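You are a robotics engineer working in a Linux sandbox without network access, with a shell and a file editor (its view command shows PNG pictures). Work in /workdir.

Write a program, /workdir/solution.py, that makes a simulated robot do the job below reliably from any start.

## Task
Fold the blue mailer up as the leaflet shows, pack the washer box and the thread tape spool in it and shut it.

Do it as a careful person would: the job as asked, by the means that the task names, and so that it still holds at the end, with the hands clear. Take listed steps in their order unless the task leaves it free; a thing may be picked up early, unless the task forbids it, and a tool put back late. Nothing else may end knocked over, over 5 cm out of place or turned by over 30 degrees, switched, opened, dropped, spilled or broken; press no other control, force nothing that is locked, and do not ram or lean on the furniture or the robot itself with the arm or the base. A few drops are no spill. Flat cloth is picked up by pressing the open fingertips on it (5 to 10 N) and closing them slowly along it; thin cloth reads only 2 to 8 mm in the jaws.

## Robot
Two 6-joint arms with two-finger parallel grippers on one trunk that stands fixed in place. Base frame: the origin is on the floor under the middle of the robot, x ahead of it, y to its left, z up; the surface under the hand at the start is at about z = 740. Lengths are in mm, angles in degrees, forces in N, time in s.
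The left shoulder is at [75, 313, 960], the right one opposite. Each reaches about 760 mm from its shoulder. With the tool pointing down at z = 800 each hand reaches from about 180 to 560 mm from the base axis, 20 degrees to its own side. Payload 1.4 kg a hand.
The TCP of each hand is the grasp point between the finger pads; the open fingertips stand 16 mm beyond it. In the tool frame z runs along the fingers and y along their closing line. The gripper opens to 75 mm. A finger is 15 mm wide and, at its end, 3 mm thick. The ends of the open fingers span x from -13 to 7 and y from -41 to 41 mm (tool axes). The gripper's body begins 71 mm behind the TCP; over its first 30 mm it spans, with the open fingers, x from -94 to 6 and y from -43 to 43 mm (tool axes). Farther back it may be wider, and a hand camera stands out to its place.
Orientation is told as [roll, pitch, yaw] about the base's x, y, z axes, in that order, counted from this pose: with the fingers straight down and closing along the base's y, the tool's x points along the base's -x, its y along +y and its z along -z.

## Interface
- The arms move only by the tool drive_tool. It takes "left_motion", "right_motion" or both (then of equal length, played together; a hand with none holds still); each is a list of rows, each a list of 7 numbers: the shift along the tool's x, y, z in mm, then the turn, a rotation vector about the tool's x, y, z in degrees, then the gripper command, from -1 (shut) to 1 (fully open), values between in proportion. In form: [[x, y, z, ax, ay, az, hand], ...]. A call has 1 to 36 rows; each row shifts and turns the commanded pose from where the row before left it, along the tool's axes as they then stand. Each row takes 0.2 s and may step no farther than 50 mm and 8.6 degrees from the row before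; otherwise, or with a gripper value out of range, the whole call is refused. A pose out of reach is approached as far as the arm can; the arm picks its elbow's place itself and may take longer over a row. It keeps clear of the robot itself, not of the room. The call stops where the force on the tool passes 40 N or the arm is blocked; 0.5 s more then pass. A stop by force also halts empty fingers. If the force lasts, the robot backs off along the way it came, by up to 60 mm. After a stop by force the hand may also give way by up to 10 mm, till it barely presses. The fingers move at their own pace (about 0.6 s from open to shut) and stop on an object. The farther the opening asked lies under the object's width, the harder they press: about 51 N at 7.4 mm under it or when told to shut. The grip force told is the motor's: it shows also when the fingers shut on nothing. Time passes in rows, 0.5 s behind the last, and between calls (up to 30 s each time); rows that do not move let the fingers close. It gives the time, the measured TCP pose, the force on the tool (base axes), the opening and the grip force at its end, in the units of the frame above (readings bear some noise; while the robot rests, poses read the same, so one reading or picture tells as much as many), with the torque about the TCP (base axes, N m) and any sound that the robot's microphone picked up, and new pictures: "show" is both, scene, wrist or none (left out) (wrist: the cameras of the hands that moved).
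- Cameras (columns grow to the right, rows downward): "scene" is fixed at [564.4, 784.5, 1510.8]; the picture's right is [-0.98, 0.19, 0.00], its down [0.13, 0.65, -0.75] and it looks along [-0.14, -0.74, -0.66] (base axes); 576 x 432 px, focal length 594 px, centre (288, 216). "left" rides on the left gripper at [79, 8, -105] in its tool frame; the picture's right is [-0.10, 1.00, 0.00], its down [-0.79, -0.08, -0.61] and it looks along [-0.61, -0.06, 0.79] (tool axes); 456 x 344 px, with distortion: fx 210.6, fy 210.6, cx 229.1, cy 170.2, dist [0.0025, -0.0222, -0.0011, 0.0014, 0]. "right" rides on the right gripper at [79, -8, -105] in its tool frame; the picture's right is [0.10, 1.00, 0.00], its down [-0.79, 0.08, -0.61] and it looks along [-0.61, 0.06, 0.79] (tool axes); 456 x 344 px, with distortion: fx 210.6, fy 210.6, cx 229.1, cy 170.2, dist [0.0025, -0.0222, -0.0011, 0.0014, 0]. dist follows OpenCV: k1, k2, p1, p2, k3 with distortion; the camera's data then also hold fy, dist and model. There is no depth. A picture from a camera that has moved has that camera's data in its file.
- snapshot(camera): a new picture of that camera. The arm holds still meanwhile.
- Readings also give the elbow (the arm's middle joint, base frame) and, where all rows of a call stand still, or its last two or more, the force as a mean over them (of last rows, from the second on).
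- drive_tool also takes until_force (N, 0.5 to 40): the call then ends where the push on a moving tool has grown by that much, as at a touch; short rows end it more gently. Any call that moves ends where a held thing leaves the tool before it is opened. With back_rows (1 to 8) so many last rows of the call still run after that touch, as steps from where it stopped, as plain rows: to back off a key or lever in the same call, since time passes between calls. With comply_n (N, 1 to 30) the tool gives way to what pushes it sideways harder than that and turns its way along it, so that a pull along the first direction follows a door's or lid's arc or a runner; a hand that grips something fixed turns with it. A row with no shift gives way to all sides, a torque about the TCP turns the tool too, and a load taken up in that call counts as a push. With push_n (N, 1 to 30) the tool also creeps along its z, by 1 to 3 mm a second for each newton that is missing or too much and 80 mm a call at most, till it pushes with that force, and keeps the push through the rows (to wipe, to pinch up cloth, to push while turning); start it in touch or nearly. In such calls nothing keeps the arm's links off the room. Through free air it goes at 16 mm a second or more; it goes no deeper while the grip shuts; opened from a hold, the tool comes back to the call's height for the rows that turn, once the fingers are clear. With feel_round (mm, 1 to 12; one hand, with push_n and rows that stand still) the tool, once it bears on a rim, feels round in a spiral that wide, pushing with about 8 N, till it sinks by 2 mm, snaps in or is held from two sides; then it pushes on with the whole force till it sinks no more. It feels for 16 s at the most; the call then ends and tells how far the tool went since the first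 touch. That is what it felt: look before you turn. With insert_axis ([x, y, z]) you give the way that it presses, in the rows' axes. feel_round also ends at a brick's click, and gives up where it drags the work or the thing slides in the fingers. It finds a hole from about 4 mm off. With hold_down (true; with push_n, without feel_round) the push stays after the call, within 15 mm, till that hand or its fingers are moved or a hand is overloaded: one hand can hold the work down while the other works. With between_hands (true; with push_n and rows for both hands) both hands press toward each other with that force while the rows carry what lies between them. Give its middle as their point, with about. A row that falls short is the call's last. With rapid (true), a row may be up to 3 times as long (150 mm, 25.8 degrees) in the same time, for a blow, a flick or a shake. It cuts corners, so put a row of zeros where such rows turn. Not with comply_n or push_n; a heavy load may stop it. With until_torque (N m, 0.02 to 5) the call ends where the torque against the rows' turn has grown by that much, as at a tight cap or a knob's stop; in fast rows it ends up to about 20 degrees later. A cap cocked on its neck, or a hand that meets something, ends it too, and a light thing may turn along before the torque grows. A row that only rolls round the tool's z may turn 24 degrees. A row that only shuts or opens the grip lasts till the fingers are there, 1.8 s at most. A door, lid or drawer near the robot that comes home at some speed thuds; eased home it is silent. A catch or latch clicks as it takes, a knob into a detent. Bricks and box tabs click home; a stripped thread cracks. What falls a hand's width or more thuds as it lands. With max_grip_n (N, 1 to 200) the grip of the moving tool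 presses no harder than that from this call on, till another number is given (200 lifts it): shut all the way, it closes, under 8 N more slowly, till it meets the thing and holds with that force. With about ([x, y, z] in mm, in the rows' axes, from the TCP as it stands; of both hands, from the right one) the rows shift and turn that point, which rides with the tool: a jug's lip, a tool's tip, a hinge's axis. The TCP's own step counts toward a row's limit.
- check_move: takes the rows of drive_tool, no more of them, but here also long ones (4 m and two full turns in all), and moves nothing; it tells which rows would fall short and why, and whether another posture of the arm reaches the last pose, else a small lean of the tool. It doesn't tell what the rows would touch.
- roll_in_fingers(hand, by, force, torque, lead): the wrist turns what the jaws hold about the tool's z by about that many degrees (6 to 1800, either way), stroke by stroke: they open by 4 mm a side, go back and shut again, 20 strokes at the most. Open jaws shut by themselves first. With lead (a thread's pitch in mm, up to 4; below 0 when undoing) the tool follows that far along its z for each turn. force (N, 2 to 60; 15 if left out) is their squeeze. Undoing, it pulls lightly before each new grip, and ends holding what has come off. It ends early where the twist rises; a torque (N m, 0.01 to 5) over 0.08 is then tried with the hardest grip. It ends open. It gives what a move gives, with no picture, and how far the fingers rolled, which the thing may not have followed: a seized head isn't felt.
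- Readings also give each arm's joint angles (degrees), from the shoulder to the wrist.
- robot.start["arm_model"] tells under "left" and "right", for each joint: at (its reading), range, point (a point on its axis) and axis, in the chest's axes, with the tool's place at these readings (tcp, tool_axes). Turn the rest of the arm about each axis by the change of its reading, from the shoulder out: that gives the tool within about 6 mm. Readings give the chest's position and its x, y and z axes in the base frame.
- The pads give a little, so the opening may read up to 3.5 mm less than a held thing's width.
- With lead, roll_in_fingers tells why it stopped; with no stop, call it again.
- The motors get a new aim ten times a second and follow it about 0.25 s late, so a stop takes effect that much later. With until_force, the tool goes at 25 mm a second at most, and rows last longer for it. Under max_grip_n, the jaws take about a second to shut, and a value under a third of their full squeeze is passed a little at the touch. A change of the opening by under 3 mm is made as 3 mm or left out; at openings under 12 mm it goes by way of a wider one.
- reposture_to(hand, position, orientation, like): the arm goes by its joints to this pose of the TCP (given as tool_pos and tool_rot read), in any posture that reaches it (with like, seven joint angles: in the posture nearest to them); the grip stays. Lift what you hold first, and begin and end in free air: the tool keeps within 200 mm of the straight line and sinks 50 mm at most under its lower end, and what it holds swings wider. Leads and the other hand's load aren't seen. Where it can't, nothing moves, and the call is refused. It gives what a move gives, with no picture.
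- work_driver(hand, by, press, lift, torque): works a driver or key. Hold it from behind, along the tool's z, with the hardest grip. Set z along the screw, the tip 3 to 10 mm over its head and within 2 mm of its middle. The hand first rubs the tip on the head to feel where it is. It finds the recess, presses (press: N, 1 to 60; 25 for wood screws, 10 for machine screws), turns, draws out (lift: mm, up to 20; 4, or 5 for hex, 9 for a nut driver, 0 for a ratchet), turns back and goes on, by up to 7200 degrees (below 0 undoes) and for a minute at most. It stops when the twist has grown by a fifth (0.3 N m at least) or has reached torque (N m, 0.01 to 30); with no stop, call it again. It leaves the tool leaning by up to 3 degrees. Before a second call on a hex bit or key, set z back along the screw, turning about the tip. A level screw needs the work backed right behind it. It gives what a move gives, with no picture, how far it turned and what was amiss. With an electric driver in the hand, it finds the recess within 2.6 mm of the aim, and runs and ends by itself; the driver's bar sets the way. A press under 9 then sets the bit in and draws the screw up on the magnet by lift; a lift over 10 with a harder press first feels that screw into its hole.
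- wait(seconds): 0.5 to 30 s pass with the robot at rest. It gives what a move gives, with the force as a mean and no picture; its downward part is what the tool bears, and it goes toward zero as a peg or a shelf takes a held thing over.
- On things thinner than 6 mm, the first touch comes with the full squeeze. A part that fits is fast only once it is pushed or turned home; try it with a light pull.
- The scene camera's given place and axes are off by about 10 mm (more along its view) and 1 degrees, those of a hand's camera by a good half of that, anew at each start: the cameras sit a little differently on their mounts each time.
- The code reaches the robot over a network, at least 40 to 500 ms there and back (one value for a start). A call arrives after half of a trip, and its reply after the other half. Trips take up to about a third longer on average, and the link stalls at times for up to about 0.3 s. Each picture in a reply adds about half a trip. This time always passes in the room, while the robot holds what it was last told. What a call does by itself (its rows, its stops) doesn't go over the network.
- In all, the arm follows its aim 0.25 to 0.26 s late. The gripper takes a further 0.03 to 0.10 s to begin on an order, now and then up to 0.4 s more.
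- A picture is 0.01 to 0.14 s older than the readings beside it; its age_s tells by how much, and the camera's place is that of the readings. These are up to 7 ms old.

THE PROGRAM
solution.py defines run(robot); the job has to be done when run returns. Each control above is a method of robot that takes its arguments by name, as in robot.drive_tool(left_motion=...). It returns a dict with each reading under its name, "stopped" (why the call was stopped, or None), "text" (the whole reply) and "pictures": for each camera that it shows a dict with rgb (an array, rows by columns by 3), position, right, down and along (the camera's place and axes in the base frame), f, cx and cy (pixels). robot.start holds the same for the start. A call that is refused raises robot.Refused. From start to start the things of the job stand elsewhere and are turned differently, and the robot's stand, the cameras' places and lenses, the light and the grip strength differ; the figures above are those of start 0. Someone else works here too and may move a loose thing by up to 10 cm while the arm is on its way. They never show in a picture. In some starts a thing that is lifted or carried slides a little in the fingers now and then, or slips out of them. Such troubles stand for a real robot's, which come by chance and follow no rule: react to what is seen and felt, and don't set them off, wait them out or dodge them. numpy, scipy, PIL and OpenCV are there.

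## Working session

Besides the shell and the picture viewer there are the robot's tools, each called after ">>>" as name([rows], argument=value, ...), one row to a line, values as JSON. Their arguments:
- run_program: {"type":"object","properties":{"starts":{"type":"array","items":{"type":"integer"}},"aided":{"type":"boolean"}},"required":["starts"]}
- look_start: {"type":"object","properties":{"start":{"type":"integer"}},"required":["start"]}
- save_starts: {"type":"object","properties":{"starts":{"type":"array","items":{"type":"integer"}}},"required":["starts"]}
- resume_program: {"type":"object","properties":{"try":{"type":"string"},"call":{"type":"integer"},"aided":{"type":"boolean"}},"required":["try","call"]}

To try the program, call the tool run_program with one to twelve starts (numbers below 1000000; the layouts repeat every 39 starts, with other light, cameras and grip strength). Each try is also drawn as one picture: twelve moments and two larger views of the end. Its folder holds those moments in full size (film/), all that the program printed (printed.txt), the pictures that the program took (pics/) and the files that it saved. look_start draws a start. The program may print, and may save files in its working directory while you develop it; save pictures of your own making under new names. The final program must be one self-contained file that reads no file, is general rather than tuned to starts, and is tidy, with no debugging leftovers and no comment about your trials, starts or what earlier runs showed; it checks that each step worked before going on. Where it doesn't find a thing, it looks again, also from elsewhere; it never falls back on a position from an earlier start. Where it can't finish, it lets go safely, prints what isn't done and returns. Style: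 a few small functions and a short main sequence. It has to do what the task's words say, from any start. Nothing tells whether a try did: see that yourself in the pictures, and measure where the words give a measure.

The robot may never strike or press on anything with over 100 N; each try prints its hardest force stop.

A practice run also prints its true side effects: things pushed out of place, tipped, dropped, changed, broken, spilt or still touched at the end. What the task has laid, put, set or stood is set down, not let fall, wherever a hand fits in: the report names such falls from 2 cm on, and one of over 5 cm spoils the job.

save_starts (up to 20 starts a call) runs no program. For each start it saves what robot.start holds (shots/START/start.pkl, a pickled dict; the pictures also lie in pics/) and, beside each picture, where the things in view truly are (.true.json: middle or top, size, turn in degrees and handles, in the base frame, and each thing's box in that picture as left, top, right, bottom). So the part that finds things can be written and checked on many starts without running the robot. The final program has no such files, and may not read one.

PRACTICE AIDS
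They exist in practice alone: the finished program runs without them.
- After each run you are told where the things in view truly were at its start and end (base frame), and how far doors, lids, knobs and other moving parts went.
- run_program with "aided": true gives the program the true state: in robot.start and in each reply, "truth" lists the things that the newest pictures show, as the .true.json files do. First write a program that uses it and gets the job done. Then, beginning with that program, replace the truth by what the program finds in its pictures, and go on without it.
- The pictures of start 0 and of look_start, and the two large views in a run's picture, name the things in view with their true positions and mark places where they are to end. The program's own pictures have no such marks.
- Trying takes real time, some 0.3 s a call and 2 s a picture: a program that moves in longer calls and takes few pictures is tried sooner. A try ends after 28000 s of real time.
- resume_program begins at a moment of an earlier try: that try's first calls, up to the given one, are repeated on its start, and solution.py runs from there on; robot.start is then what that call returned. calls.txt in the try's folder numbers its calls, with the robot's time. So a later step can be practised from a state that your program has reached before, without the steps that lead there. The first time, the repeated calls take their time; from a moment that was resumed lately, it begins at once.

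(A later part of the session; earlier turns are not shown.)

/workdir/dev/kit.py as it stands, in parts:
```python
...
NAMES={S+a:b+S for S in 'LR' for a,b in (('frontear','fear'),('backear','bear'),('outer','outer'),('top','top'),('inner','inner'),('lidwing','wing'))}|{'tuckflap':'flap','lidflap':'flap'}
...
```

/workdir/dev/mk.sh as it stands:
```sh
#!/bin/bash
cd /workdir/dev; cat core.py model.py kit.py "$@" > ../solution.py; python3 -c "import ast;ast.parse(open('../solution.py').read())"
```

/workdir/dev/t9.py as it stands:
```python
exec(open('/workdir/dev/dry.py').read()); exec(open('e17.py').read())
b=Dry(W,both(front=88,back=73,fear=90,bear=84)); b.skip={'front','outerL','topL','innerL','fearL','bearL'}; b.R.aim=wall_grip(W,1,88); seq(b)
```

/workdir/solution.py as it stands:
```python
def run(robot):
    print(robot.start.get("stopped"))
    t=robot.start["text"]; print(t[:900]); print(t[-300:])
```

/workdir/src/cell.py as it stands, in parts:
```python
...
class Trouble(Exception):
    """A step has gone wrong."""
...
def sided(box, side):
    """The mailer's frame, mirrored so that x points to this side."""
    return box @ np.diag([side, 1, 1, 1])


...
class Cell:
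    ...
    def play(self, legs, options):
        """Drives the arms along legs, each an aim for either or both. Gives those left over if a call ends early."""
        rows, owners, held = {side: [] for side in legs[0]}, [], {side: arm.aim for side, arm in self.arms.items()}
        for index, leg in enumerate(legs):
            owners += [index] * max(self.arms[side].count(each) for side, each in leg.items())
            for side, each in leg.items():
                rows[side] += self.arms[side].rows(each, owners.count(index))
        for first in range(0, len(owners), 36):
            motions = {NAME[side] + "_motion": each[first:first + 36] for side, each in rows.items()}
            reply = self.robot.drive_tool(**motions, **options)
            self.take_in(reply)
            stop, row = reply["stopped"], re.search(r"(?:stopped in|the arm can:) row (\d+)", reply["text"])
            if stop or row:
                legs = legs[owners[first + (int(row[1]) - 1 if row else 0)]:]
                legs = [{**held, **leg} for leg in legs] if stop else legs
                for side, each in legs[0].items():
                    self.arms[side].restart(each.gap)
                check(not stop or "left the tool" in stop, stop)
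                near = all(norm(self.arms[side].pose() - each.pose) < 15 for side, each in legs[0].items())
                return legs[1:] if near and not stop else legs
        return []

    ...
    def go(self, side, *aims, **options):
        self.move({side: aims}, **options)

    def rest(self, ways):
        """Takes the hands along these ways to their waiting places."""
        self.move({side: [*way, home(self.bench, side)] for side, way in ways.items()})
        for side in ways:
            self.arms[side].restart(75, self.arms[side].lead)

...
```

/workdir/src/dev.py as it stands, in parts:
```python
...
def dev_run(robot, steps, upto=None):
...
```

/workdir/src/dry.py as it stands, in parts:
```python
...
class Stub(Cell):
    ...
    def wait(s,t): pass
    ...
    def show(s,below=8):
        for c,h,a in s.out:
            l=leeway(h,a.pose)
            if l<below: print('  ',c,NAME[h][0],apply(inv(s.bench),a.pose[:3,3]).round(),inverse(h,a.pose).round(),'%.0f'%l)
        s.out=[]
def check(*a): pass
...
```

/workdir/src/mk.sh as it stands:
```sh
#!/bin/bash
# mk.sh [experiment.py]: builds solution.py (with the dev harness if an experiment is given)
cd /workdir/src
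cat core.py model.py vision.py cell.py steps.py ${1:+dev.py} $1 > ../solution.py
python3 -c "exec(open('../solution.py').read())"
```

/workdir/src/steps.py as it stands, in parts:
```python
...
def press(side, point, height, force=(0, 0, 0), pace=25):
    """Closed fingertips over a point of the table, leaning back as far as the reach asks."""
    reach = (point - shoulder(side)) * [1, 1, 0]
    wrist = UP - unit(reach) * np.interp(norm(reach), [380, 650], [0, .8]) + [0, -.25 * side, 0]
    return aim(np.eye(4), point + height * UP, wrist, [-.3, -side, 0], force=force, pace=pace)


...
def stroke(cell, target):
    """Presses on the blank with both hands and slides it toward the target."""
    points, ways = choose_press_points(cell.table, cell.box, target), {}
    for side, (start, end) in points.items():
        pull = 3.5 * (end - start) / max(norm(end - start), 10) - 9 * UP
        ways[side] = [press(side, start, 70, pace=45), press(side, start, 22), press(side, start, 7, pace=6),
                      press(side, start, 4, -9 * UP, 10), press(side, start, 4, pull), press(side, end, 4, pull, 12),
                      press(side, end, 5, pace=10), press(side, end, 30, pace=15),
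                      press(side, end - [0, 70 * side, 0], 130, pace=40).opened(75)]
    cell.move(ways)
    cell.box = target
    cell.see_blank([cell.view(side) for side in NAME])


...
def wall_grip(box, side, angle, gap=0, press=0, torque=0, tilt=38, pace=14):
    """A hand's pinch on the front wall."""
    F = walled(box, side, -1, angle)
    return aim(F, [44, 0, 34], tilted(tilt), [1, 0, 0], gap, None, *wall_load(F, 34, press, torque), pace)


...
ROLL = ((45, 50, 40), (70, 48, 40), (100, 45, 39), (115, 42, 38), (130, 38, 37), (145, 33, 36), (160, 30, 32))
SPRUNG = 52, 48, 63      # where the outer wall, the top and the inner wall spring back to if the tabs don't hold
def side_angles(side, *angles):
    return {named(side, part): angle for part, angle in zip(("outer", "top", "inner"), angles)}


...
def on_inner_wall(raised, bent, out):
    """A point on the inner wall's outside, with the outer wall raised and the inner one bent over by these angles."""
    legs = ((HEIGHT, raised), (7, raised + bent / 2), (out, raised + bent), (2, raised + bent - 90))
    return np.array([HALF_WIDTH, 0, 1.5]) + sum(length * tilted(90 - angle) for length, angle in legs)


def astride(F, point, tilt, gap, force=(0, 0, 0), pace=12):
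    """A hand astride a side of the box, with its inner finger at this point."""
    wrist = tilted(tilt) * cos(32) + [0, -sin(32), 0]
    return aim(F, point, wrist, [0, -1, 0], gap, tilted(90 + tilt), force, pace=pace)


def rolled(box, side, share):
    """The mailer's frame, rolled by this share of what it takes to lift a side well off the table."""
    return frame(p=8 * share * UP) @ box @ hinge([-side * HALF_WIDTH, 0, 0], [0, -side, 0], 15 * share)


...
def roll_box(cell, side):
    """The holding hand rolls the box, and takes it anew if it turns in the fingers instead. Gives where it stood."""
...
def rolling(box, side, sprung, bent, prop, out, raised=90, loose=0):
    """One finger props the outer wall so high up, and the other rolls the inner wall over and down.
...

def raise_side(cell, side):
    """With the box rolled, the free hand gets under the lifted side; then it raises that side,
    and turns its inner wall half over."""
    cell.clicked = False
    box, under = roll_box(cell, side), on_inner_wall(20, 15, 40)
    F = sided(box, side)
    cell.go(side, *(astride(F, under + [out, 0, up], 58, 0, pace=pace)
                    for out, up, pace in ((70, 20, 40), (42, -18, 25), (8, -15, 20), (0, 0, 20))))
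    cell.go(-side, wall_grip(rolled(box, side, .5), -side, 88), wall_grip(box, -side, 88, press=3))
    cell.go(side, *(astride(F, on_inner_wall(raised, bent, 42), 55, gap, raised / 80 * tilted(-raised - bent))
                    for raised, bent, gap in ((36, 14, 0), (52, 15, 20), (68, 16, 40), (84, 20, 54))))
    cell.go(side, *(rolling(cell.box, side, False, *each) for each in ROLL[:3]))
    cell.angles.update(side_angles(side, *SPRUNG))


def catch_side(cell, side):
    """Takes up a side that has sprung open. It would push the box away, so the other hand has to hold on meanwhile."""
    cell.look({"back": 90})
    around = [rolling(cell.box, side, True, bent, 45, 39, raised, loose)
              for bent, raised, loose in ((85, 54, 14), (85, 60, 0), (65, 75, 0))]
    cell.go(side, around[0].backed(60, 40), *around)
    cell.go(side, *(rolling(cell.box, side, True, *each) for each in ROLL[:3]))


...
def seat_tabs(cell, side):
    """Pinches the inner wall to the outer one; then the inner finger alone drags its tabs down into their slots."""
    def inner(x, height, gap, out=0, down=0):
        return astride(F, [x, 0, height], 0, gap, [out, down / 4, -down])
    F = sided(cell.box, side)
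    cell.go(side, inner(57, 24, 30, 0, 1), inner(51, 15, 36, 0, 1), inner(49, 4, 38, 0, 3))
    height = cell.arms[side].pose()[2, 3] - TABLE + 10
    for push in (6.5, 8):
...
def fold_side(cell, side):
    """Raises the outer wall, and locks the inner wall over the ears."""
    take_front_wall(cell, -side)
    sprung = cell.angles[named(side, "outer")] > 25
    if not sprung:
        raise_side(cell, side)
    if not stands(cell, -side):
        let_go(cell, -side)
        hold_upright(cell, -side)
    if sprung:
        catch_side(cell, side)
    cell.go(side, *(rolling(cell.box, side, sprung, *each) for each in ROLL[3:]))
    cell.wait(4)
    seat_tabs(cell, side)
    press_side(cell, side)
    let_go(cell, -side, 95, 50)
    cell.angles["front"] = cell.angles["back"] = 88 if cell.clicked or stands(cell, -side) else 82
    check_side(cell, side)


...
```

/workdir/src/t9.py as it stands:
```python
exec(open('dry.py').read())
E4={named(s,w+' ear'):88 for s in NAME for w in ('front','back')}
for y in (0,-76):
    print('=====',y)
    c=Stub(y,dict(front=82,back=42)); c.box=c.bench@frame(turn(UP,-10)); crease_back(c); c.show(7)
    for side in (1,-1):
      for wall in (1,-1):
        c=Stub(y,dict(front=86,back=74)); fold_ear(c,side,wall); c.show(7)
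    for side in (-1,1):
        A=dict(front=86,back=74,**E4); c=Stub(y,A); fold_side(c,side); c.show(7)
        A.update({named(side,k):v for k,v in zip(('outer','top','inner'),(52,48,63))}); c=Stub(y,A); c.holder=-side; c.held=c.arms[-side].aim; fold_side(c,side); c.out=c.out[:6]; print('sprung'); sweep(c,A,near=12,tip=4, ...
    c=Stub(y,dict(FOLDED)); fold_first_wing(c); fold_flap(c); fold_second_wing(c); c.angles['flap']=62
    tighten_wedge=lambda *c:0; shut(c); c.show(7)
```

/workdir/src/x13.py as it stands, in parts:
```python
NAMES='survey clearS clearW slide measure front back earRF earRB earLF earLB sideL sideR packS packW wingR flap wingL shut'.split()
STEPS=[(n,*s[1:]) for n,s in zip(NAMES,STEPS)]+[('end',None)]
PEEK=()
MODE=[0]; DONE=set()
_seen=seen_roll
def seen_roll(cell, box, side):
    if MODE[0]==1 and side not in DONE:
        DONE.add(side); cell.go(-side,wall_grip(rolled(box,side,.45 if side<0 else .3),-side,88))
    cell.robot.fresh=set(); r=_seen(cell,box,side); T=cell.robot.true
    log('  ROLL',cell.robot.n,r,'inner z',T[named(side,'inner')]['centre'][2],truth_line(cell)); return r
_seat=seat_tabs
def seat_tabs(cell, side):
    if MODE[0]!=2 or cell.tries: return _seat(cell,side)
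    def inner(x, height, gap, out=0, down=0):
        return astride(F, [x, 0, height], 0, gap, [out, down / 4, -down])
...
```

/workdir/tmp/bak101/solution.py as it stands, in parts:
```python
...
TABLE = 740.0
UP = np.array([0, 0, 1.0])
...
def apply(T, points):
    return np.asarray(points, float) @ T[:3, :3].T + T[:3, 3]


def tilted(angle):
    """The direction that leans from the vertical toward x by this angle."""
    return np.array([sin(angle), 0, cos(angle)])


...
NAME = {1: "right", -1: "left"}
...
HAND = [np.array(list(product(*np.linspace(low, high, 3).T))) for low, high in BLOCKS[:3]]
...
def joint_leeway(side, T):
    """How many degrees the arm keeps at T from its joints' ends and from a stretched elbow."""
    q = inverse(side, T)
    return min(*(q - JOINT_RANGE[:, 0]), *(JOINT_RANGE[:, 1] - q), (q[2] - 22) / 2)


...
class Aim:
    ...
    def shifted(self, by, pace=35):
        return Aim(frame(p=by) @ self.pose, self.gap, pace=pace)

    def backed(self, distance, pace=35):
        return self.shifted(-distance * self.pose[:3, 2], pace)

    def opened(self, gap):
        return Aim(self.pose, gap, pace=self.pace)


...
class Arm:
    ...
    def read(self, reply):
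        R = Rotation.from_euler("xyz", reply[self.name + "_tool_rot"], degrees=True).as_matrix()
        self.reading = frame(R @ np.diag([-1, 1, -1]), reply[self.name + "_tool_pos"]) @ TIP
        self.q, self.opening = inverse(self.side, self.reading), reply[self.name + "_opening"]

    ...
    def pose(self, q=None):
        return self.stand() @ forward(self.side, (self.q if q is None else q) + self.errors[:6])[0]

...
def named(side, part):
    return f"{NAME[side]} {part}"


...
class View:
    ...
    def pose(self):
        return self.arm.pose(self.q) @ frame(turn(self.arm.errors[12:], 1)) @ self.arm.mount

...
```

```bash
cd /workdir/src
python3 - <<'E'
s=open('cell.py').read()
old=s[s.index('                check(not stop or "left the tool" in stop, stop)'):s.index('                return legs[1:] if near')]
new='''                near = all(norm(self.arms[side].pose() - each.pose) < 15 for side, each in legs[0].items())
                check(not stop or near or "left the tool" in stop, stop)    # a bump next to the aim is a mere landing
'''
s=s.replace(old,new); open('cell.py','w').write(s)

s=open('steps.py').read()
s=s.replace('''press(side, start, 7, pace=6),
                      press(side, start, 4, -9 * UP, 10), press(side, start, 4, pull), press(side, end, 4, pull, 12),
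                      press(side, end, 5, pace=10), press(side, end, 30, pace=15),
                      press(side, end - [0, 70 * side, 0], 130, pace=40).opened(75)]''','''press(side, start, 7, pace=6),
                      press(side, start, 2, -2 * UP, 2), press(side, start, 4, -9 * UP), press(side, start, 4, pull),
                      press(side, end, 4, pull, 12), press(side, end, 5, pace=10), press(side, end, 30, pace=15),
                      press(side, end - [0, 70 * side, 0], 130, pace=40).opened(75)]''')
s=s.replace('''    def inner(x, height, gap, out=0, down=0):
        return astride(F, [x, 0, height], 0, gap, [out, down / 4, -down])
    F = sided(cell.box, side)
    cell.go(side, inner(57, 24, 30, 0, 1), inner(51, 15, 36, 0, 1), inner(49, 4, 38, 0, 3))
''','''    def inner(x, height, gap, out=0, down=0, pace=12):
        return astride(F, [x, 0, height], 0, gap, [out, down / 4, -down], pace)
    F = sided(cell.box, side)
    cell.go(side, inner(57, 24, 30, 0, 1), inner(51, 15, 36, 0, 1, pace=7), inner(49, 4, 38, 0, 3, pace=3))
''')
a=s.index("def raise_side("); b=s.index("def catch_side(")
s=s[:a]+'''def get_under(cell, side, point):
    """With the box rolled, the free hand gets under the lifted side, to this point. Gives the frame of that side."""
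    box = roll_box(cell, side)
    F = sided(box, side)
    cell.go(side, *(astride(F, point + [out, 0, up], 58, 0, pace=pace)
                    for out, up, pace in ((70, 20, 40), (42, -18, 25), (8, -15, 20), (0, 0, 20))))
    cell.go(-side, wall_grip(rolled(box, side, .5), -side, 88), wall_grip(box, -side, 88, press=3))
    return F


def raise_side(cell, side):
    """Raises a flat side, and turns its inner wall half over."""
    cell.clicked = False
    F = get_under(cell, side, on_inner_wall(20, 15, 40))
    cell.go(side, *(astride(F, on_inner_wall(raised, bent, 42), 55, gap, raised / 80 * tilted(-raised - bent))
                    for raised, bent, gap in ((36, 14, 0), (52, 15, 20), (68, 16, 40), (84, 20, 54))))
    cell.go(side, *(rolling(cell.box, side, False, *each) for each in ROLL[:3]))
    cell.angles.update(side_angles(side, *SPRUNG))


def prop_side(cell, side):
    """Bends an outer wall up again that has been pulled down with its inner wall still bent."""
    def prop(raised, force=0):
        return astride(F, on_inner_wall(raised, 0, -19), 55, 0, force * tilted(-raised))
    F = get_under(cell, side, on_inner_wall(50, 0, -15))
    cell.go(side, *(prop(raised, raised / 30) for raised in (60, 75, 90)))
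    cell.wait(8)
    cell.rest({side: [prop(70, 1), prop(45), prop(45).backed(60)]})
    cell.angles.update(side_angles(side, *SPRUNG))


'''+s[b:]
s=s.replace('''    sprung = cell.angles[named(side, "outer")] > 25
    if not sprung:
        raise_side(cell, side)
''','''    sprung = cell.angles[named(side, "top")] + cell.angles[named(side, "inner")] > 60
    if not sprung:
        raise_side(cell, side)
    elif cell.angles[named(side, "outer")] < 40:
        prop_side(cell, side)
''')
open('steps.py','w').write(s)
open('x14.py','w').write('''NAMES='survey clearS clearW slide measure front back earRF earRB earLF earLB sideL sideR packS packW wingR flap wingL shut'.split()
STEPS=[(n,*s[1:]) for n,s in zip(NAMES,STEPS)]+[('end',None)]
PEEK=()
_seat=seat_tabs
def seat_tabs(cell, side):
    if cell.tries: return _seat(cell,side)
    def inner(x, height, gap, out=0, down=0, pace=12):
        return astride(F, [x, 0, height], 0, gap, [out, down / 4, -down], pace)
    F = sided(cell.box, side)
    cell.go(side, inner(57, 24, 30, 0, 1), inner(51, 15, 36, 0, 1, pace=7), inner(49, 6, 38, 0, 0, pace=3))
    raise Trouble('injected')
def run(robot):
    dev_run(robot,STEPS,'packS')
''')
E
sed -n 1,61p dry.py | head -70; cat > t63.py <<'E'
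exec(open('dry.py').read())
E4={named(s,w+' ear'):88 for s in NAME for w in ('front','back')}
for y in (40,-76):
  for side in (-1,1):
    A=dict(front=86,back=74,**E4); A.update({named(side,k):v for k,v in zip(('outer','top','inner'),(12,50,50))})
    c=Stub(y,A); c.holder=-side; c.held=c.arms[-side].aim; seen_roll=lambda *a:1; prop_side(c,side); print('==',y,side); c.show(12)
    for o in c.out: 
        if o[1]==side: print(o[0], apply(inv(c.box),o[2].pose[:3,3]).round(), 'low', (apply(o[2].pose,np.vstack(HAND))[:,2].min()-TABLE).round(), 'lee', round(joint_leeway(side,o[2].pose))) if y==40 else 0
E
./mk.sh; awk 'length>120' ../solution.py; python3 t63.py
```

```text
exec(open('tv.py').read())
# dry run of a step on a stub cell: prints joints/leeway of each aim
class Stub(Cell):
    def __init__(s,y,angles={},verbose=False):
        s.arms=mkarms(); s.bench=s.box=flat(400,y,-90+y/10); s.angles={**dict.fromkeys(PANELS,0),**angles}; s.holder=s.held=s.grip=None; s.clicked=True; s.tries=0; s.out=[]; s.goods={}
        for h,a in s.arms.items(): a.aim=home(s.box,h); a.q=a.wanted=inverse(h,a.aim.pose); a.opening=2.5; a.lead=np.zeros(6)
    def move(s,ways,**k):
        for h,w in ways.items():
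            for a in w: s.out.append((caller(),h,a)); s.arms[h].aim=a; s.arms[h].q=inverse(h,a.pose)
    def wait(s,t): pass
    def look(s,*g):
        if g: s.angles.update(g[0])
    def show(s,below=8):
        for c,h,a in s.out:
            l=leeway(h,a.pose)
            if l<below: print('  ',c,NAME[h][0],apply(inv(s.bench),a.pose[:3,3]).round(),inverse(h,a.pose).round(),'%.0f'%l)
        s.out=[]
def check(*a): pass
def handpts(gap):
    D=[0,2,8,16,26,36,46,56,72,87]; TH=[3,3.4,4.5,5.9,7.6,11.6,15.8,20,24,27]; XM=[-4,-6,-12,-20.6,-28.8,-37,-45.6,-54,-68,-72]
    P={'tip':[],'fing':[]}
    for d in np.arange(0,88,4.):
        for x in np.linspace(np.interp(d,D,XM),6,6):
            for y in (0,np.interp(d,D,TH)*np.interp(x,[np.interp(d,D,XM),6],[.5,1])):
                for s in(-1,1): P['tip' if d<25 else 'fing'].append([x,s*(gap/2+y),-d])
    P['palm']=np.mgrid[-94:7:10,-43:44:8.6,-117:-86:10].reshape(3,-1).T
    a=np.arange(0,360,30); P['cyl']=[[-44+32*cos(t),32*sin(t),-d] for t in a for d in range(117,200,12)]
    P['cam']=np.r_[np.mgrid[60:101:10,-22:23:11,-146:-109:12].reshape(3,-1).T,np.linspace([-10,0,-150],[80,0,-135],10)]
    return {k:np.array(v,float) for k,v in P.items()}
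def armpts(side,q,gap):
    T=forward(side,q)[0]; H={k:apply(T,v) for k,v in handpts(gap).items()}
    J5=apply(T,[-44,0,-182.3]); R=turn([0,0,side],q[0])@turn([0,1,0],q[1]+q[2]-90+q[3]); a=np.arange(0,360,30)
    H['hous']=np.array([J5+R@[32*cos(t),32*sin(t),d] for t in a for d in range(0,91,15)]+[J5+R@[-74+36*cos(t),w,36*sin(t)] for t in a for w in (-36,0,36)])
    return H
def pdist(X,poly):
    poly=np.array(poly,float); a=poly; b=np.roll(poly,-1,0); p=X[:,None,:2]
    t=np.clip(((p-a)*(b-a)).sum(-1)/(((b-a)**2).sum(-1)+1e-9),0,1); d=np.linalg.norm(p-a-t[...,None]*(b-a),axis=-1).min(1)
    ins=(((a[:,1]>p[...,1])!=(b[:,1]>p[...,1]))&(p[...,0]<(b[:,0]-a[:,0])*(p[...,1]-a[:,1])/(b[:,1]-a[:,1]+1e-12)+a[:,0])).sum(1)%2==1
    return np.hypot(np.where(ins,0,d),np.maximum(abs(X[:,2]-1.5)-1.5,0))
def sweep(c,angles,skip=(),near=12,tip=2,lee=8,n=3,pair=True):
    """clearances along the recorded ways, with the box at the bench"""
    from scipy.spatial import cKDTree
    fr=dict(zip(PANELS,c.bench@panel_frames(angles))); last=dict(getattr(c,'from_',{h:home(c.bench,h) for h in NAME}))
    clip=lambda h,a:np.clip(inverse(h,a.pose),*(JOINT_RANGE+[1,-1]).T)
    for who,h,a in c.out:
        out={}
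        for s in np.linspace(0,1,n+1)[1:]:
            H=armpts(h,clip(h,last[h])*(1-s)+s*clip(h,a),last[h].gap*(1-s)+s*a.gap)
            for k,X in H.items():
                for nme,F in fr.items():
                    if any(w in nme for w in skip) and k in('tip','fing'): continue
                    d=pdist(apply(inv(F),X),PANELS[nme][3]).min()
                    if d<(tip if k=='tip' else near if k!='fing' else near/2): out[k+':'+sh(nme)]=min(d,out.get(k+':'+sh(nme),99))
                if k!='tip' and X[:,2].min()-TABLE<near: out[k+':table']=min(X[:,2].min()-TABLE,out.get(k+':table',99))
            if pair:
                d=cKDTree(np.vstack(list(armpts(-h,clip(-h,last[-h]),last[-h].gap).values()))).query(np.vstack(list(H.values())))[0].min()
                if d<60: out['OTHER']=min(d,out.get('OTHER',99))
        last[h]=a; l=leeway(h,a.pose)
        if out or l<lee: print('  ',who,NAME[h][0],apply(inv(c.bench),a.pose[:3,3]).round(),('%s lee %.0f'%(inverse(h,a.pose).round(),l)) if l<lee else '',' '.join('%s=%.0f'%kv for kv in out.items()))
    c.out=[]; c.from_=last
seen_roll=lambda *a:1
== 40 -1
   prop_side:438 l [-164.  -32.   62.] [-11.  23. 157. -43.  41.  30.] 0
== 40 1
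== -76 -1
== -76 1
   get_under:415 r [192.   0.  59.] [-25.  27. 149. -29.  33.  20.] 7
   get_under:415 r [164.   0.  21.] [-18.  40. 150. -51.  36.  28.] 10
   prop_side:438 r [164. -32.  62.] [-19.  21. 159. -38.  38.  25.] -6
```

```bash
cd /workdir/src
python3 - <<'E'
s=open('steps.py').read()
s=s.replace("prop(45), prop(45).backed(60)]","prop(45), prop(45).shifted(55 * F[:3, 0] + 25 * UP)]")
open('steps.py','w').write(s)
E
./mk.sh; awk 'length>120' ../solution.py; python3 t63.py; python3 t9.py | tail -2;  ./mk.sh x14.py
```

```text
== 40 -1
== 40 1
== -76 -1
== -76 1
   get_under:415 r [192.   0.  59.] [-25.  27. 149. -29.  33.  20.] 7
   get_under:415 r [164.   0.  21.] [-18.  40. 150. -51.  36.  28.] 10
   prop_side:438 r [177.   0.  58.] [-20.  25. 151. -33.  37.  23.] 8
sprung
   tuck_flap:872 r [ -0. -31.  69.] [ 56.  23. 138. -19. 124. -44.] 7
```

>>> run_program(starts=[336,338,309,265,322], aided=true)

```text
start 336: the program ran to its end; ended at 587 s after 174 calls; force stops 0; side effects: none; picture: runs/106_start336/film.png
truly, at the start (base frame, mm): blue mailer middle [295.0, -96.0, 741.0], turned -130.0 degrees; washer box middle [470.0, 124.0, 749.0], turned 88.0 degrees; blue mailer inside top [298.0, -99.0, 743.0], turned -130.0 degrees; thread tape spool middle [530.0, -3.0, 748.0], turned 36.0 degrees; blue mailer back wall middle [358.0, -150.0, 741.0], turned to -0.0 degrees (shut 90.0, open 0.0); blue mailer lid middle [420.0, -203.0, 741.0], turned to -0.0 degrees (shut 90.0, open 0.0); blue mailer right back ear middle [286.0, -232.0, 741.0], turned to 0.0 degrees (shut 90.0, open 0.0); blue mailer left back ear middle [427.0, -67.0, 741.0], turned to 0.0 degrees (shut 90.0, open 0.0); blue mailer right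 lid wing middle [357.0, -278.0, 741.0], turned to 0.0 degrees (shut 90.0, open 0.0); blue mailer left lid wing middle [484.0, -129.0, 741.0], turned to 0.0 degrees (shut 90.0, open 0.0); blue mailer right outer wall middle [219.0, -186.0, 741.0], turned to -0.0 degrees (shut 90.0, open 0.0); blue mailer tuck flap middle [479.0, -253.0, 741.0], turned to -0.0 degrees (shut 90.0, open 0.0); blue mailer left outer wall middle [371.0, -7.0, 741.0], turned to -0.0 degrees (shut 90.0, open 0.0); blue mailer right wall top middle [198.0, -210.0, 741.0], turned to 0.0 degrees (shut 90.0, open 0.0); blue mailer front wall middle [232.0, -43.0, 741.0], turned to 0.0 degrees (shut 90.0, open 0.0); blue mailer left wall top middle [392.0, 18.0, 741.0], turned to 0.0 degrees (shut 90.0, open 0.0)
truly, at the end (base frame, mm): blue mailer middle [403.0, -2.0, 741.0], turned -89.0 degrees; washer box middle [573.0, 259.0, 749.0], turned 176.0 degrees; blue mailer inside top [407.0, -2.0, 743.0], turned -89.0 degrees; thread tape spool middle [639.0, 159.0, 748.0], turned 42.0 degrees; blue mailer left lid wing middle [457.0, 97.0, 853.0], turned to 0.3 degrees (shut 90.0, open 0.0); blue mailer right lid wing middle [460.0, -99.0, 853.0], turned to -0.5 degrees (shut 90.0, open 0.0); blue mailer left wall top middle [402.0, 84.0, 799.0], turned to 92.7 degrees (shut 90.0, open 0.0); blue mailer right wall top middle [404.0, -87.0, 799.0], turned to 93.3 degrees (shut 90.0, open 0.0); blue mailer left outer wall middle [402.0, 87.0, 771.0], turned to 89.5 degrees (shut 90.0, open 0.0); blue mailer right outer wall middle [404.0, -90.0, 771.0], turned to 89.5 degrees (shut 90.0, open 0.0); blue mailer left inner wall middle [402.0, 80.0, 771.0], turned to 86.6 degrees (shut 90.0,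 open 0.0); blue mailer right inner wall middle [404.0, -83.0, 771.0], turned to 86.0 degrees (shut 90.0, open 0.0); blue mailer tuck flap middle [461.0, -1.0, 930.0], turned to -1.3 degrees (shut 90.0, open 0.0); blue mailer lid middle [459.0, -1.0, 852.0], turned to -0.9 degrees (shut 90.0, open 0.0); blue mailer front wall middle [348.0, -2.0, 770.0], turned to 89.0 degrees (shut 90.0, open 0.0); blue mailer back wall middle [457.0, -1.0, 771.0], turned to 89.5 degrees (shut 90.0, open 0.0)
truly, parts that move: blue mailer back wall turns from 90 (shut) to 0 (open) degrees: -0 at the start, -0 to 137.7 on the way, 89.5 at the end; blue mailer lid turns from 90 (shut) to 0 (open) degrees: -0 at the start, -1.2 to 3.7 on the way, -0.9 at the end; blue mailer right back ear turns from 90 (shut) to 0 (open) degrees: 0 at the start, -3.7 to 154.3 on the way, 89.5 at the end; blue mailer left back ear turns from 90 (shut) to 0 (open) degrees: 0 at the start, -1.2 to 154.1 on the way, 89.5 at the end; blue mailer right lid wing turns from 90 (shut) to 0 (open) degrees: 0 at the start, -0.8 to 1.3 on the way, -0.5 at the end; blue mailer left lid wing turns from 90 (shut) to 0 (open) degrees: 0 at the start, 0 to 0.4 on the way, 0.3 at the end; blue mailer right outer wall turns from 90 (shut) to 0 (open) degrees: -0 at the start, -0.1 to 90.4 on the way, 89.5 at the end; blue mailer tuck flap turns from 90 (shut) to 0 (open) degrees: -0 at the start, -1.4 to 0.3 on the way, -1.3 at the end
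TROUBLE fold_side injected
TROUBLE fold_side injected

start 338: the program ran to its end; ended at 575 s after 191 calls; force stops 0; side effects: none; picture: runs/106_start338/film.png
truly, at the start (base frame, mm): blue mailer middle [530.0, 16.0, 741.0], turned 140.0 degrees; washer box middle [545.0, 233.0, 749.0], turned 72.0 degrees; blue mailer inside top [527.0, 13.0, 743.0], turned 140.0 degrees; thread tape spool middle [647.0, 142.0, 748.0], turned 33.0 degrees; blue mailer right lid wing middle [349.0, -49.0, 741.0], turned to 0.0 degrees (shut 90.0, open 0.0); blue mailer tuck flap middle [375.0, -171.0, 741.0], turned to -0.0 degrees (shut 90.0, open 0.0); blue mailer lid middle [425.0, -111.0, 741.0], turned to -0.0 degrees (shut 90.0, open 0.0); blue mailer right back ear middle [394.0, 22.0, 741.0], turned to 0.0 degrees (shut 90.0, open 0.0); blue mailer back wall middle [477.0, -48.0, 741.0], turned to -0.0 degrees (shut 90.0, open 0.0); blue mailer left lid wing middle [500.0, -174.0, 741.0], turned to 0.0 degrees (shut 90.0, open 0.0); blue mailer right wall top middle [414.0, 111.0, 741.0], turned to 0.0 degrees (shut 90.0, open 0.0); blue mailer right outer wall middle [439.0, 91.0, 741.0], turned to -0.0 degrees (shut 90.0, open 0.0); blue mailer right inner wall middle [390.0, 132.0, 741.0], turned to 0.0 degrees (shut 90.0, open 0.0); blue mailer left back ear middle [561.0, -117.0, 741.0], turned to 0.0 degrees (shut 90.0, open 0.0); blue mailer right front ear middle [498.0, 148.0, 741.0], turned to -0.0 degrees (shut 90.0, open 0.0)
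truly, at the end (base frame, mm): blue mailer middle [396.0, -18.0, 741.0], turned -91.0 degrees; washer box middle [596.0, 291.0, 749.0], turned -1.0 degrees; blue mailer inside top [400.0, -18.0, 743.0], turned -91.0 degrees; thread tape spool middle [676.0, 193.0, 748.0], turned 24.0 degrees; blue mailer right lid wing middle [450.0, -117.0, 853.0], turned to -1.0 degrees (shut 90.0, open 0.0); blue mailer right wall top middle [394.0, -103.0, 799.0], turned to 93.1 degrees (shut 90.0, open 0.0); blue mailer left lid wing middle [454.0, 80.0, 853.0], turned to -1.2 degrees (shut 90.0, open 0.0); blue mailer left wall top middle [398.0, 68.0, 799.0], turned to 93.2 degrees (shut 90.0, open 0.0); blue mailer right outer wall middle [394.0, -106.0, 771.0], turned to 89.5 degrees (shut 90.0, open 0.0); blue mailer right inner wall middle [395.0, -99.0, 771.0], turned to 86.2 degrees (shut 90.0, open 0.0); blue mailer left outer wall middle [398.0, 71.0, 771.0], turned to 89.5 degrees (shut 90.0, open 0.0); blue mailer left inner wall middle [398.0, 64.0, 771.0], turned to 86.0 degrees (shut 90.0, open 0.0); blue mailer tuck flap middle [453.0, -19.0, 930.0], turned to -1.0 degrees (shut 90.0, open 0.0); blue mailer lid middle [451.0, -19.0, 852.0], turned to -0.8 degrees (shut 90.0, open 0.0); blue mailer front wall middle [342.0, -17.0, 770.0], turned to 90.6 degrees (shut 90.0, open 0.0); blue mailer back wall middle [450.0, -19.0, 771.0], turned to 89.7 degrees (shut 90.0, open 0.0)
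truly, parts that move: blue mailer right lid wing turns from 90 (shut) to 0 (open) degrees: 0 at the start, -2.2 to 0.6 on the way, -1 at the end; blue mailer tuck flap turns from 90 (shut) to 0 (open) degrees: -0 at the start, -1.2 to 0.4 on the way, -1 at the end; blue mailer lid turns from 90 (shut) to 0 (open) degrees: -0 at the start, -1.4 to 4.5 on the way, -0.8 at the end; blue mailer right back ear turns from 90 (shut) to 0 (open) degrees: 0 at the start, -4.3 to 152.6 on the way, 89.5 at the end; blue mailer back wall turns from 90 (shut) to 0 (open) degrees: -0 at the start, -0 to 137.6 on the way, 89.7 at the end; blue mailer left lid wing turns from 90 (shut) to 0 (open) degrees: 0 at the start, -1.5 to 0.3 on the way, -1.2 at the end; blue mailer right wall top turns from 90 (shut) to 0 (open) degrees: 0 at the start, -0.2 to 99.2 on the way, 93.1 at the end; blue mailer right outer wall turns from 90 (shut) to 0 (open) degrees: -0 at the start, -0 to 90.4 on the way, 89.5 at the end
TROUBLE fold_side injected
TROUBLE fold_side injected

start 309: the program ran to its end; ended at 551 s after 185 calls; force stops 0; side effects: none; picture: runs/106_start309/film.png
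truly, at the start (base frame, mm): blue mailer middle [421.0, -81.0, 741.0], turned -70.0 degrees; washer box middle [493.0, 200.0, 749.0], turned 89.0 degrees; blue mailer inside top [425.0, -80.0, 743.0], turned -70.0 degrees; thread tape spool middle [637.0, 143.0, 748.0], turned 47.0 degrees; blue mailer right front ear middle [382.0, -211.0, 741.0], turned to -0.0 degrees (shut 90.0, open 0.0); blue mailer front wall middle [344.0, -109.0, 741.0], turned to 0.0 degrees (shut 90.0, open 0.0); blue mailer left inner wall middle [359.0, 90.0, 741.0], turned to 0.0 degrees (shut 90.0, open 0.0); blue mailer right outer wall middle [461.0, -191.0, 741.0], turned to -0.0 degrees (shut 90.0, open 0.0); blue mailer left wall top middle [370.0, 60.0, 741.0], turned to 0.0 degrees (shut 90.0, open 0.0); blue mailer right wall top middle [472.0, -222.0, 741.0], turned to 0.0 degrees (shut 90.0, open 0.0); blue mailer left outer wall middle [381.0, 30.0, 741.0], turned to -0.0 degrees (shut 90.0, open 0.0); blue mailer right inner wall middle [483.0, -252.0, 741.0], turned to 0.0 degrees (shut 90.0, open 0.0); blue mailer left back ear middle [461.0, 49.0, 741.0], turned to 0.0 degrees (shut 90.0, open 0.0); blue mailer left front ear middle [308.0, -7.0, 741.0], turned to -0.0 degrees (shut 90.0, open 0.0); blue mailer right back ear middle [535.0, -155.0, 741.0], turned to 0.0 degrees (shut 90.0, open 0.0); blue mailer back wall middle [499.0, -52.0, 741.0], turned to -0.0 degrees (shut 90.0, open 0.0)
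truly, at the end (base frame, mm): blue mailer middle [387.0, 0.0, 741.0], turned -91.0 degrees; washer box middle [575.0, 264.0, 749.0], turned 177.0 degrees; blue mailer inside top [391.0, 0.0, 743.0], turned -91.0 degrees; thread tape spool middle [684.0, 167.0, 748.0], turned 63.0 degrees; blue mailer right lid wing middle [442.0, -99.0, 853.0], turned to -1.1 degrees (shut 90.0, open 0.0); blue mailer left lid wing middle [444.0, 97.0, 853.0], turned to 0.1 degrees (shut 90.0, open 0.0); blue mailer right wall top middle [386.0, -85.0, 799.0], turned to 93.0 degrees (shut 90.0, open 0.0); blue mailer left wall top middle [388.0, 85.0, 799.0], turned to 92.5 degrees (shut 90.0, open 0.0); blue mailer right outer wall middle [386.0, -89.0, 771.0], turned to 89.5 degrees (shut 90.0, open 0.0); blue mailer right inner wall middle [386.0, -81.0, 771.0], turned to 86.3 degrees (shut 90.0, open 0.0); blue mailer left outer wall middle [388.0, 88.0, 771.0], turned to 89.5 degrees (shut 90.0, open 0.0); blue mailer left inner wall middle [388.0, 81.0, 771.0], turned to 86.8 degrees (shut 90.0, open 0.0); blue mailer tuck flap middle [445.0, -1.0, 930.0], turned to -0.9 degrees (shut 90.0, open 0.0); blue mailer lid middle [443.0, -1.0, 852.0], turned to -0.7 degrees (shut 90.0, open 0.0); blue mailer front wall middle [333.0, 1.0, 770.0], turned to 89.2 degrees (shut 90.0, open 0.0); blue mailer back wall middle [442.0, -1.0, 771.0], turned to 89.4 degrees (shut 90.0, open 0.0)
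truly, parts that move: blue mailer right front ear turns from 90 (shut) to 0 (open) degrees: -0 at the start, -5.4 to 150.4 on the way, 89.5 at the end; blue mailer front wall turns from 90 (shut) to 0 (open) degrees: 0 at the start, 0 to 138.6 on the way, 89.2 at the end; blue mailer left inner wall turns from 90 (shut) to 0 (open) degrees: 0 at the start, 0 to 110.6 on the way, 86.8 at the end; blue mailer right outer wall turns from 90 (shut) to 0 (open) degrees: -0 at the start, -0 to 90.4 on the way, 89.5 at the end; blue mailer left wall top turns from 90 (shut) to 0 (open) degrees: 0 at the start, -0.2 to 94.2 on the way, 92.5 at the end; blue mailer right wall top turns from 90 (shut) to 0 (open) degrees: 0 at the start, -0.2 to 99.4 on the way, 93 at the end; blue mailer left outer wall turns from 90 (shut) to 0 (open) degrees: -0 at the start, -0.3 to 90.4 on the way, 89.5 at the end; blue mailer right inner wall turns from 90 (shut) to 0 (open) degrees: 0 at the start, 0 to 109.1 on the way, 86.3 at the end
TROUBLE clear_way the thread tape spool has moved
TROUBLE fold_side injected
TROUBLE fold_side injected

start 265: the program ran to its end; ended at 559 s after 169 calls; force stops 0; side effects: none; picture: runs/106_start265/film.png
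truly, at the start (base frame, mm): blue mailer middle [354.0, -127.0, 741.0], turned -173.0 degrees; washer box middle [492.0, 89.0, 749.0], turned 22.0 degrees; blue mailer inside top [355.0, -131.0, 743.0], turned -173.0 degrees; thread tape spool middle [602.0, -34.0, 748.0], turned 54.0 degrees; blue mailer back wall middle [364.0, -210.0, 741.0], turned to -0.0 degrees (shut 90.0, open 0.0); blue mailer right back ear middle [256.0, -221.0, 741.0], turned to 0.0 degrees (shut 90.0, open 0.0); blue mailer lid middle [374.0, -291.0, 741.0], turned to -0.0 degrees (shut 90.0, open 0.0); blue mailer right lid wing middle [276.0, -303.0, 741.0], turned to 0.0 degrees (shut 90.0, open 0.0); blue mailer right outer wall middle [237.0, -141.0, 741.0], turned to -0.0 degrees (shut 90.0, open 0.0); blue mailer right wall top middle [205.0, -145.0, 741.0], turned to 0.0 degrees (shut 90.0, open 0.0); blue mailer tuck flap middle [383.0, -368.0, 741.0], turned to -0.0 degrees (shut 90.0, open 0.0); blue mailer left back ear middle [472.0, -195.0, 741.0], turned to 0.0 degrees (shut 90.0, open 0.0); blue mailer left lid wing middle [471.0, -279.0, 741.0], turned to 0.0 degrees (shut 90.0, open 0.0); blue mailer right inner wall middle [174.0, -149.0, 741.0], turned to 0.0 degrees (shut 90.0, open 0.0); blue mailer front wall middle [344.0, -45.0, 741.0], turned to 0.0 degrees (shut 90.0, open 0.0); blue mailer right front ear middle [237.0, -59.0, 741.0], turned to -0.0 degrees (shut 90.0, open 0.0)
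truly, at the end (base frame, mm): blue mailer middle [387.0, -25.0, 741.0], turned -92.0 degrees; washer box middle [593.0, 220.0, 749.0], turned -9.0 degrees; blue mailer inside top [391.0, -25.0, 743.0], turned -92.0 degrees; thread tape spool middle [638.0, 121.0, 748.0], turned 58.0 degrees; blue mailer right lid wing middle [440.0, -125.0, 853.0], turned to -1.2 degrees (shut 90.0, open 0.0); blue mailer left lid wing middle [446.0, 71.0, 853.0], turned to 0.5 degrees (shut 90.0, open 0.0); blue mailer right wall top middle [384.0, -110.0, 799.0], turned to 93.0 degrees (shut 90.0, open 0.0); blue mailer left wall top middle [390.0, 61.0, 799.0], turned to 92.3 degrees (shut 90.0, open 0.0); blue mailer right outer wall middle [383.0, -113.0, 771.0], turned to 89.5 degrees (shut 90.0, open 0.0); blue mailer right inner wall middle [384.0, -106.0, 771.0], turned to 86.3 degrees (shut 90.0, open 0.0); blue mailer left outer wall middle [390.0, 64.0, 771.0], turned to 89.5 degrees (shut 90.0, open 0.0); blue mailer left inner wall middle [390.0, 57.0, 771.0], turned to 86.9 degrees (shut 90.0, open 0.0); blue mailer tuck flap middle [445.0, -27.0, 930.0], turned to -1.1 degrees (shut 90.0, open 0.0); blue mailer lid middle [443.0, -27.0, 852.0], turned to -0.7 degrees (shut 90.0, open 0.0); blue mailer front wall middle [332.0, -23.0, 770.0], turned to 89.3 degrees (shut 90.0, open 0.0); blue mailer back wall middle [441.0, -27.0, 771.0], turned to 89.3 degrees (shut 90.0, open 0.0)
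truly, parts that move: blue mailer back wall turns from 90 (shut) to 0 (open) degrees: -0 at the start, -0.1 to 137.4 on the way, 89.3 at the end; blue mailer right back ear turns from 90 (shut) to 0 (open) degrees: 0 at the start, -3.6 to 153.6 on the way, 89.5 at the end; blue mailer lid turns from 90 (shut) to 0 (open) degrees: -0 at the start, -0.9 to 4.5 on the way, -0.7 at the end; blue mailer right lid wing turns from 90 (shut) to 0 (open) degrees: 0 at the start, -1.4 to 0.4 on the way, -1.2 at the end; blue mailer right outer wall turns from 90 (shut) to 0 (open) degrees: -0 at the start, -1.2 to 90.4 on the way, 89.5 at the end; blue mailer right wall top turns from 90 (shut) to 0 (open) degrees: 0 at the start, 0 to 99.4 on the way, 93 at the end; blue mailer tuck flap turns from 90 (shut) to 0 (open) degrees: -0 at the start, -1.3 to 0.3 on the way, -1.1 at the end; blue mailer left back ear turns from 90 (shut) to 0 (open) degrees: 0 at the start, -1.2 to 153.2 on the way, 89.5 at the end
TROUBLE fold_side injected
TROUBLE fold_side injected

start 322: the program ran to its end; ended at 515 s after 171 calls; force stops 0; side effects: none; picture: runs/106_start322/film.png
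truly, at the start (base frame, mm): blue mailer middle [355.0, -5.0, 741.0], turned -106.0 degrees; washer box middle [520.0, 244.0, 749.0], turned 136.0 degrees; blue mailer inside top [359.0, -6.0, 743.0], turned -106.0 degrees; thread tape spool middle [595.0, 122.0, 748.0], turned 8.0 degrees; blue mailer right outer wall middle [322.0, -117.0, 741.0], turned to -0.0 degrees (shut 90.0, open 0.0); blue mailer right wall top middle [313.0, -149.0, 741.0], turned to 0.0 degrees (shut 90.0, open 0.0); blue mailer left inner wall middle [406.0, 169.0, 741.0], turned to 0.0 degrees (shut 90.0, open 0.0); blue mailer right front ear middle [246.0, -86.0, 741.0], turned to -0.0 degrees (shut 90.0, open 0.0); blue mailer right inner wall middle [304.0, -179.0, 741.0], turned to 0.0 degrees (shut 90.0, open 0.0); blue mailer left wall top middle [397.0, 139.0, 741.0], turned to 0.0 degrees (shut 90.0, open 0.0); blue mailer left front ear middle [307.0, 123.0, 741.0], turned to -0.0 degrees (shut 90.0, open 0.0); blue mailer right back ear middle [403.0, -132.0, 741.0], turned to 0.0 degrees (shut 90.0, open 0.0); blue mailer left outer wall middle [388.0, 108.0, 741.0], turned to -0.0 degrees (shut 90.0, open 0.0); blue mailer front wall middle [276.0, 19.0, 741.0], turned to 0.0 degrees (shut 90.0, open 0.0); blue mailer back wall middle [435.0, -28.0, 741.0], turned to -0.0 degrees (shut 90.0, open 0.0); blue mailer left back ear middle [464.0, 76.0, 741.0], turned to 0.0 degrees (shut 90.0, open 0.0)
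truly, at the end (base frame, mm): blue mailer middle [383.0, 43.0, 741.0], turned -86.0 degrees; washer box middle [560.0, 316.0, 749.0], turned -179.0 degrees; blue mailer inside top [387.0, 43.0, 743.0], turned -86.0 degrees; thread tape spool middle [620.0, 215.0, 748.0], turned 20.0 degrees; blue mailer left lid wing middle [433.0, 145.0, 853.0], turned to -1.1 degrees (shut 90.0, open 0.0); blue mailer right lid wing middle [447.0, -51.0, 853.0], turned to -1.0 degrees (shut 90.0, open 0.0); blue mailer left wall top middle [377.0, 128.0, 799.0], turned to 92.6 degrees (shut 90.0, open 0.0); blue mailer right wall top middle [389.0, -42.0, 799.0], turned to 93.0 degrees (shut 90.0, open 0.0); blue mailer right outer wall middle [390.0, -46.0, 771.0], turned to 89.5 degrees (shut 90.0, open 0.0); blue mailer left outer wall middle [377.0, 131.0, 771.0], turned to 89.5 degrees (shut 90.0, open 0.0); blue mailer right inner wall middle [389.0, -38.0, 771.0], turned to 86.3 degrees (shut 90.0, open 0.0); blue mailer left inner wall middle [377.0, 124.0, 771.0], turned to 86.7 degrees (shut 90.0, open 0.0); blue mailer tuck flap middle [443.0, 47.0, 930.0], turned to -1.1 degrees (shut 90.0, open 0.0); blue mailer lid middle [439.0, 47.0, 852.0], turned to -1.4 degrees (shut 90.0, open 0.0); blue mailer front wall middle [329.0, 39.0, 770.0], turned to 90.0 degrees (shut 90.0, open 0.0); blue mailer back wall middle [437.0, 47.0, 771.0], turned to 89.4 degrees (shut 90.0, open 0.0)
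truly, parts that move: blue mailer right outer wall turns from 90 (shut) to 0 (open) degrees: -0 at the start, -0 to 90.4 on the way, 89.5 at the end; blue mailer right wall top turns from 90 (shut) to 0 (open) degrees: 0 at the start, -0.3 to 99.2 on the way, 93 at the end; blue mailer left inner wall turns from 90 (shut) to 0 (open) degrees: 0 at the start, 0 to 104.5 on the way, 86.7 at the end; blue mailer right front ear turns from 90 (shut) to 0 (open) degrees: -0 at the start, -4.4 to 155.5 on the way, 89.5 at the end; blue mailer right inner wall turns from 90 (shut) to 0 (open) degrees: 0 at the start, 0 to 102.4 on the way, 86.3 at the end; blue mailer left wall top turns from 90 (shut) to 0 (open) degrees: 0 at the start, -0.2 to 94.2 on the way, 92.6 at the end; blue mailer left front ear turns from 90 (shut) to 0 (open) degrees: -0 at the start, -4.4 to 148 on the way, 89.5 at the end; blue mailer right back ear turns from 90 (shut) to 0 (open) degrees: 0 at the start, -3.7 to 153.5 on the way, 89.5 at the end
TROUBLE fold_side injected
TROUBLE fold_side injected
```

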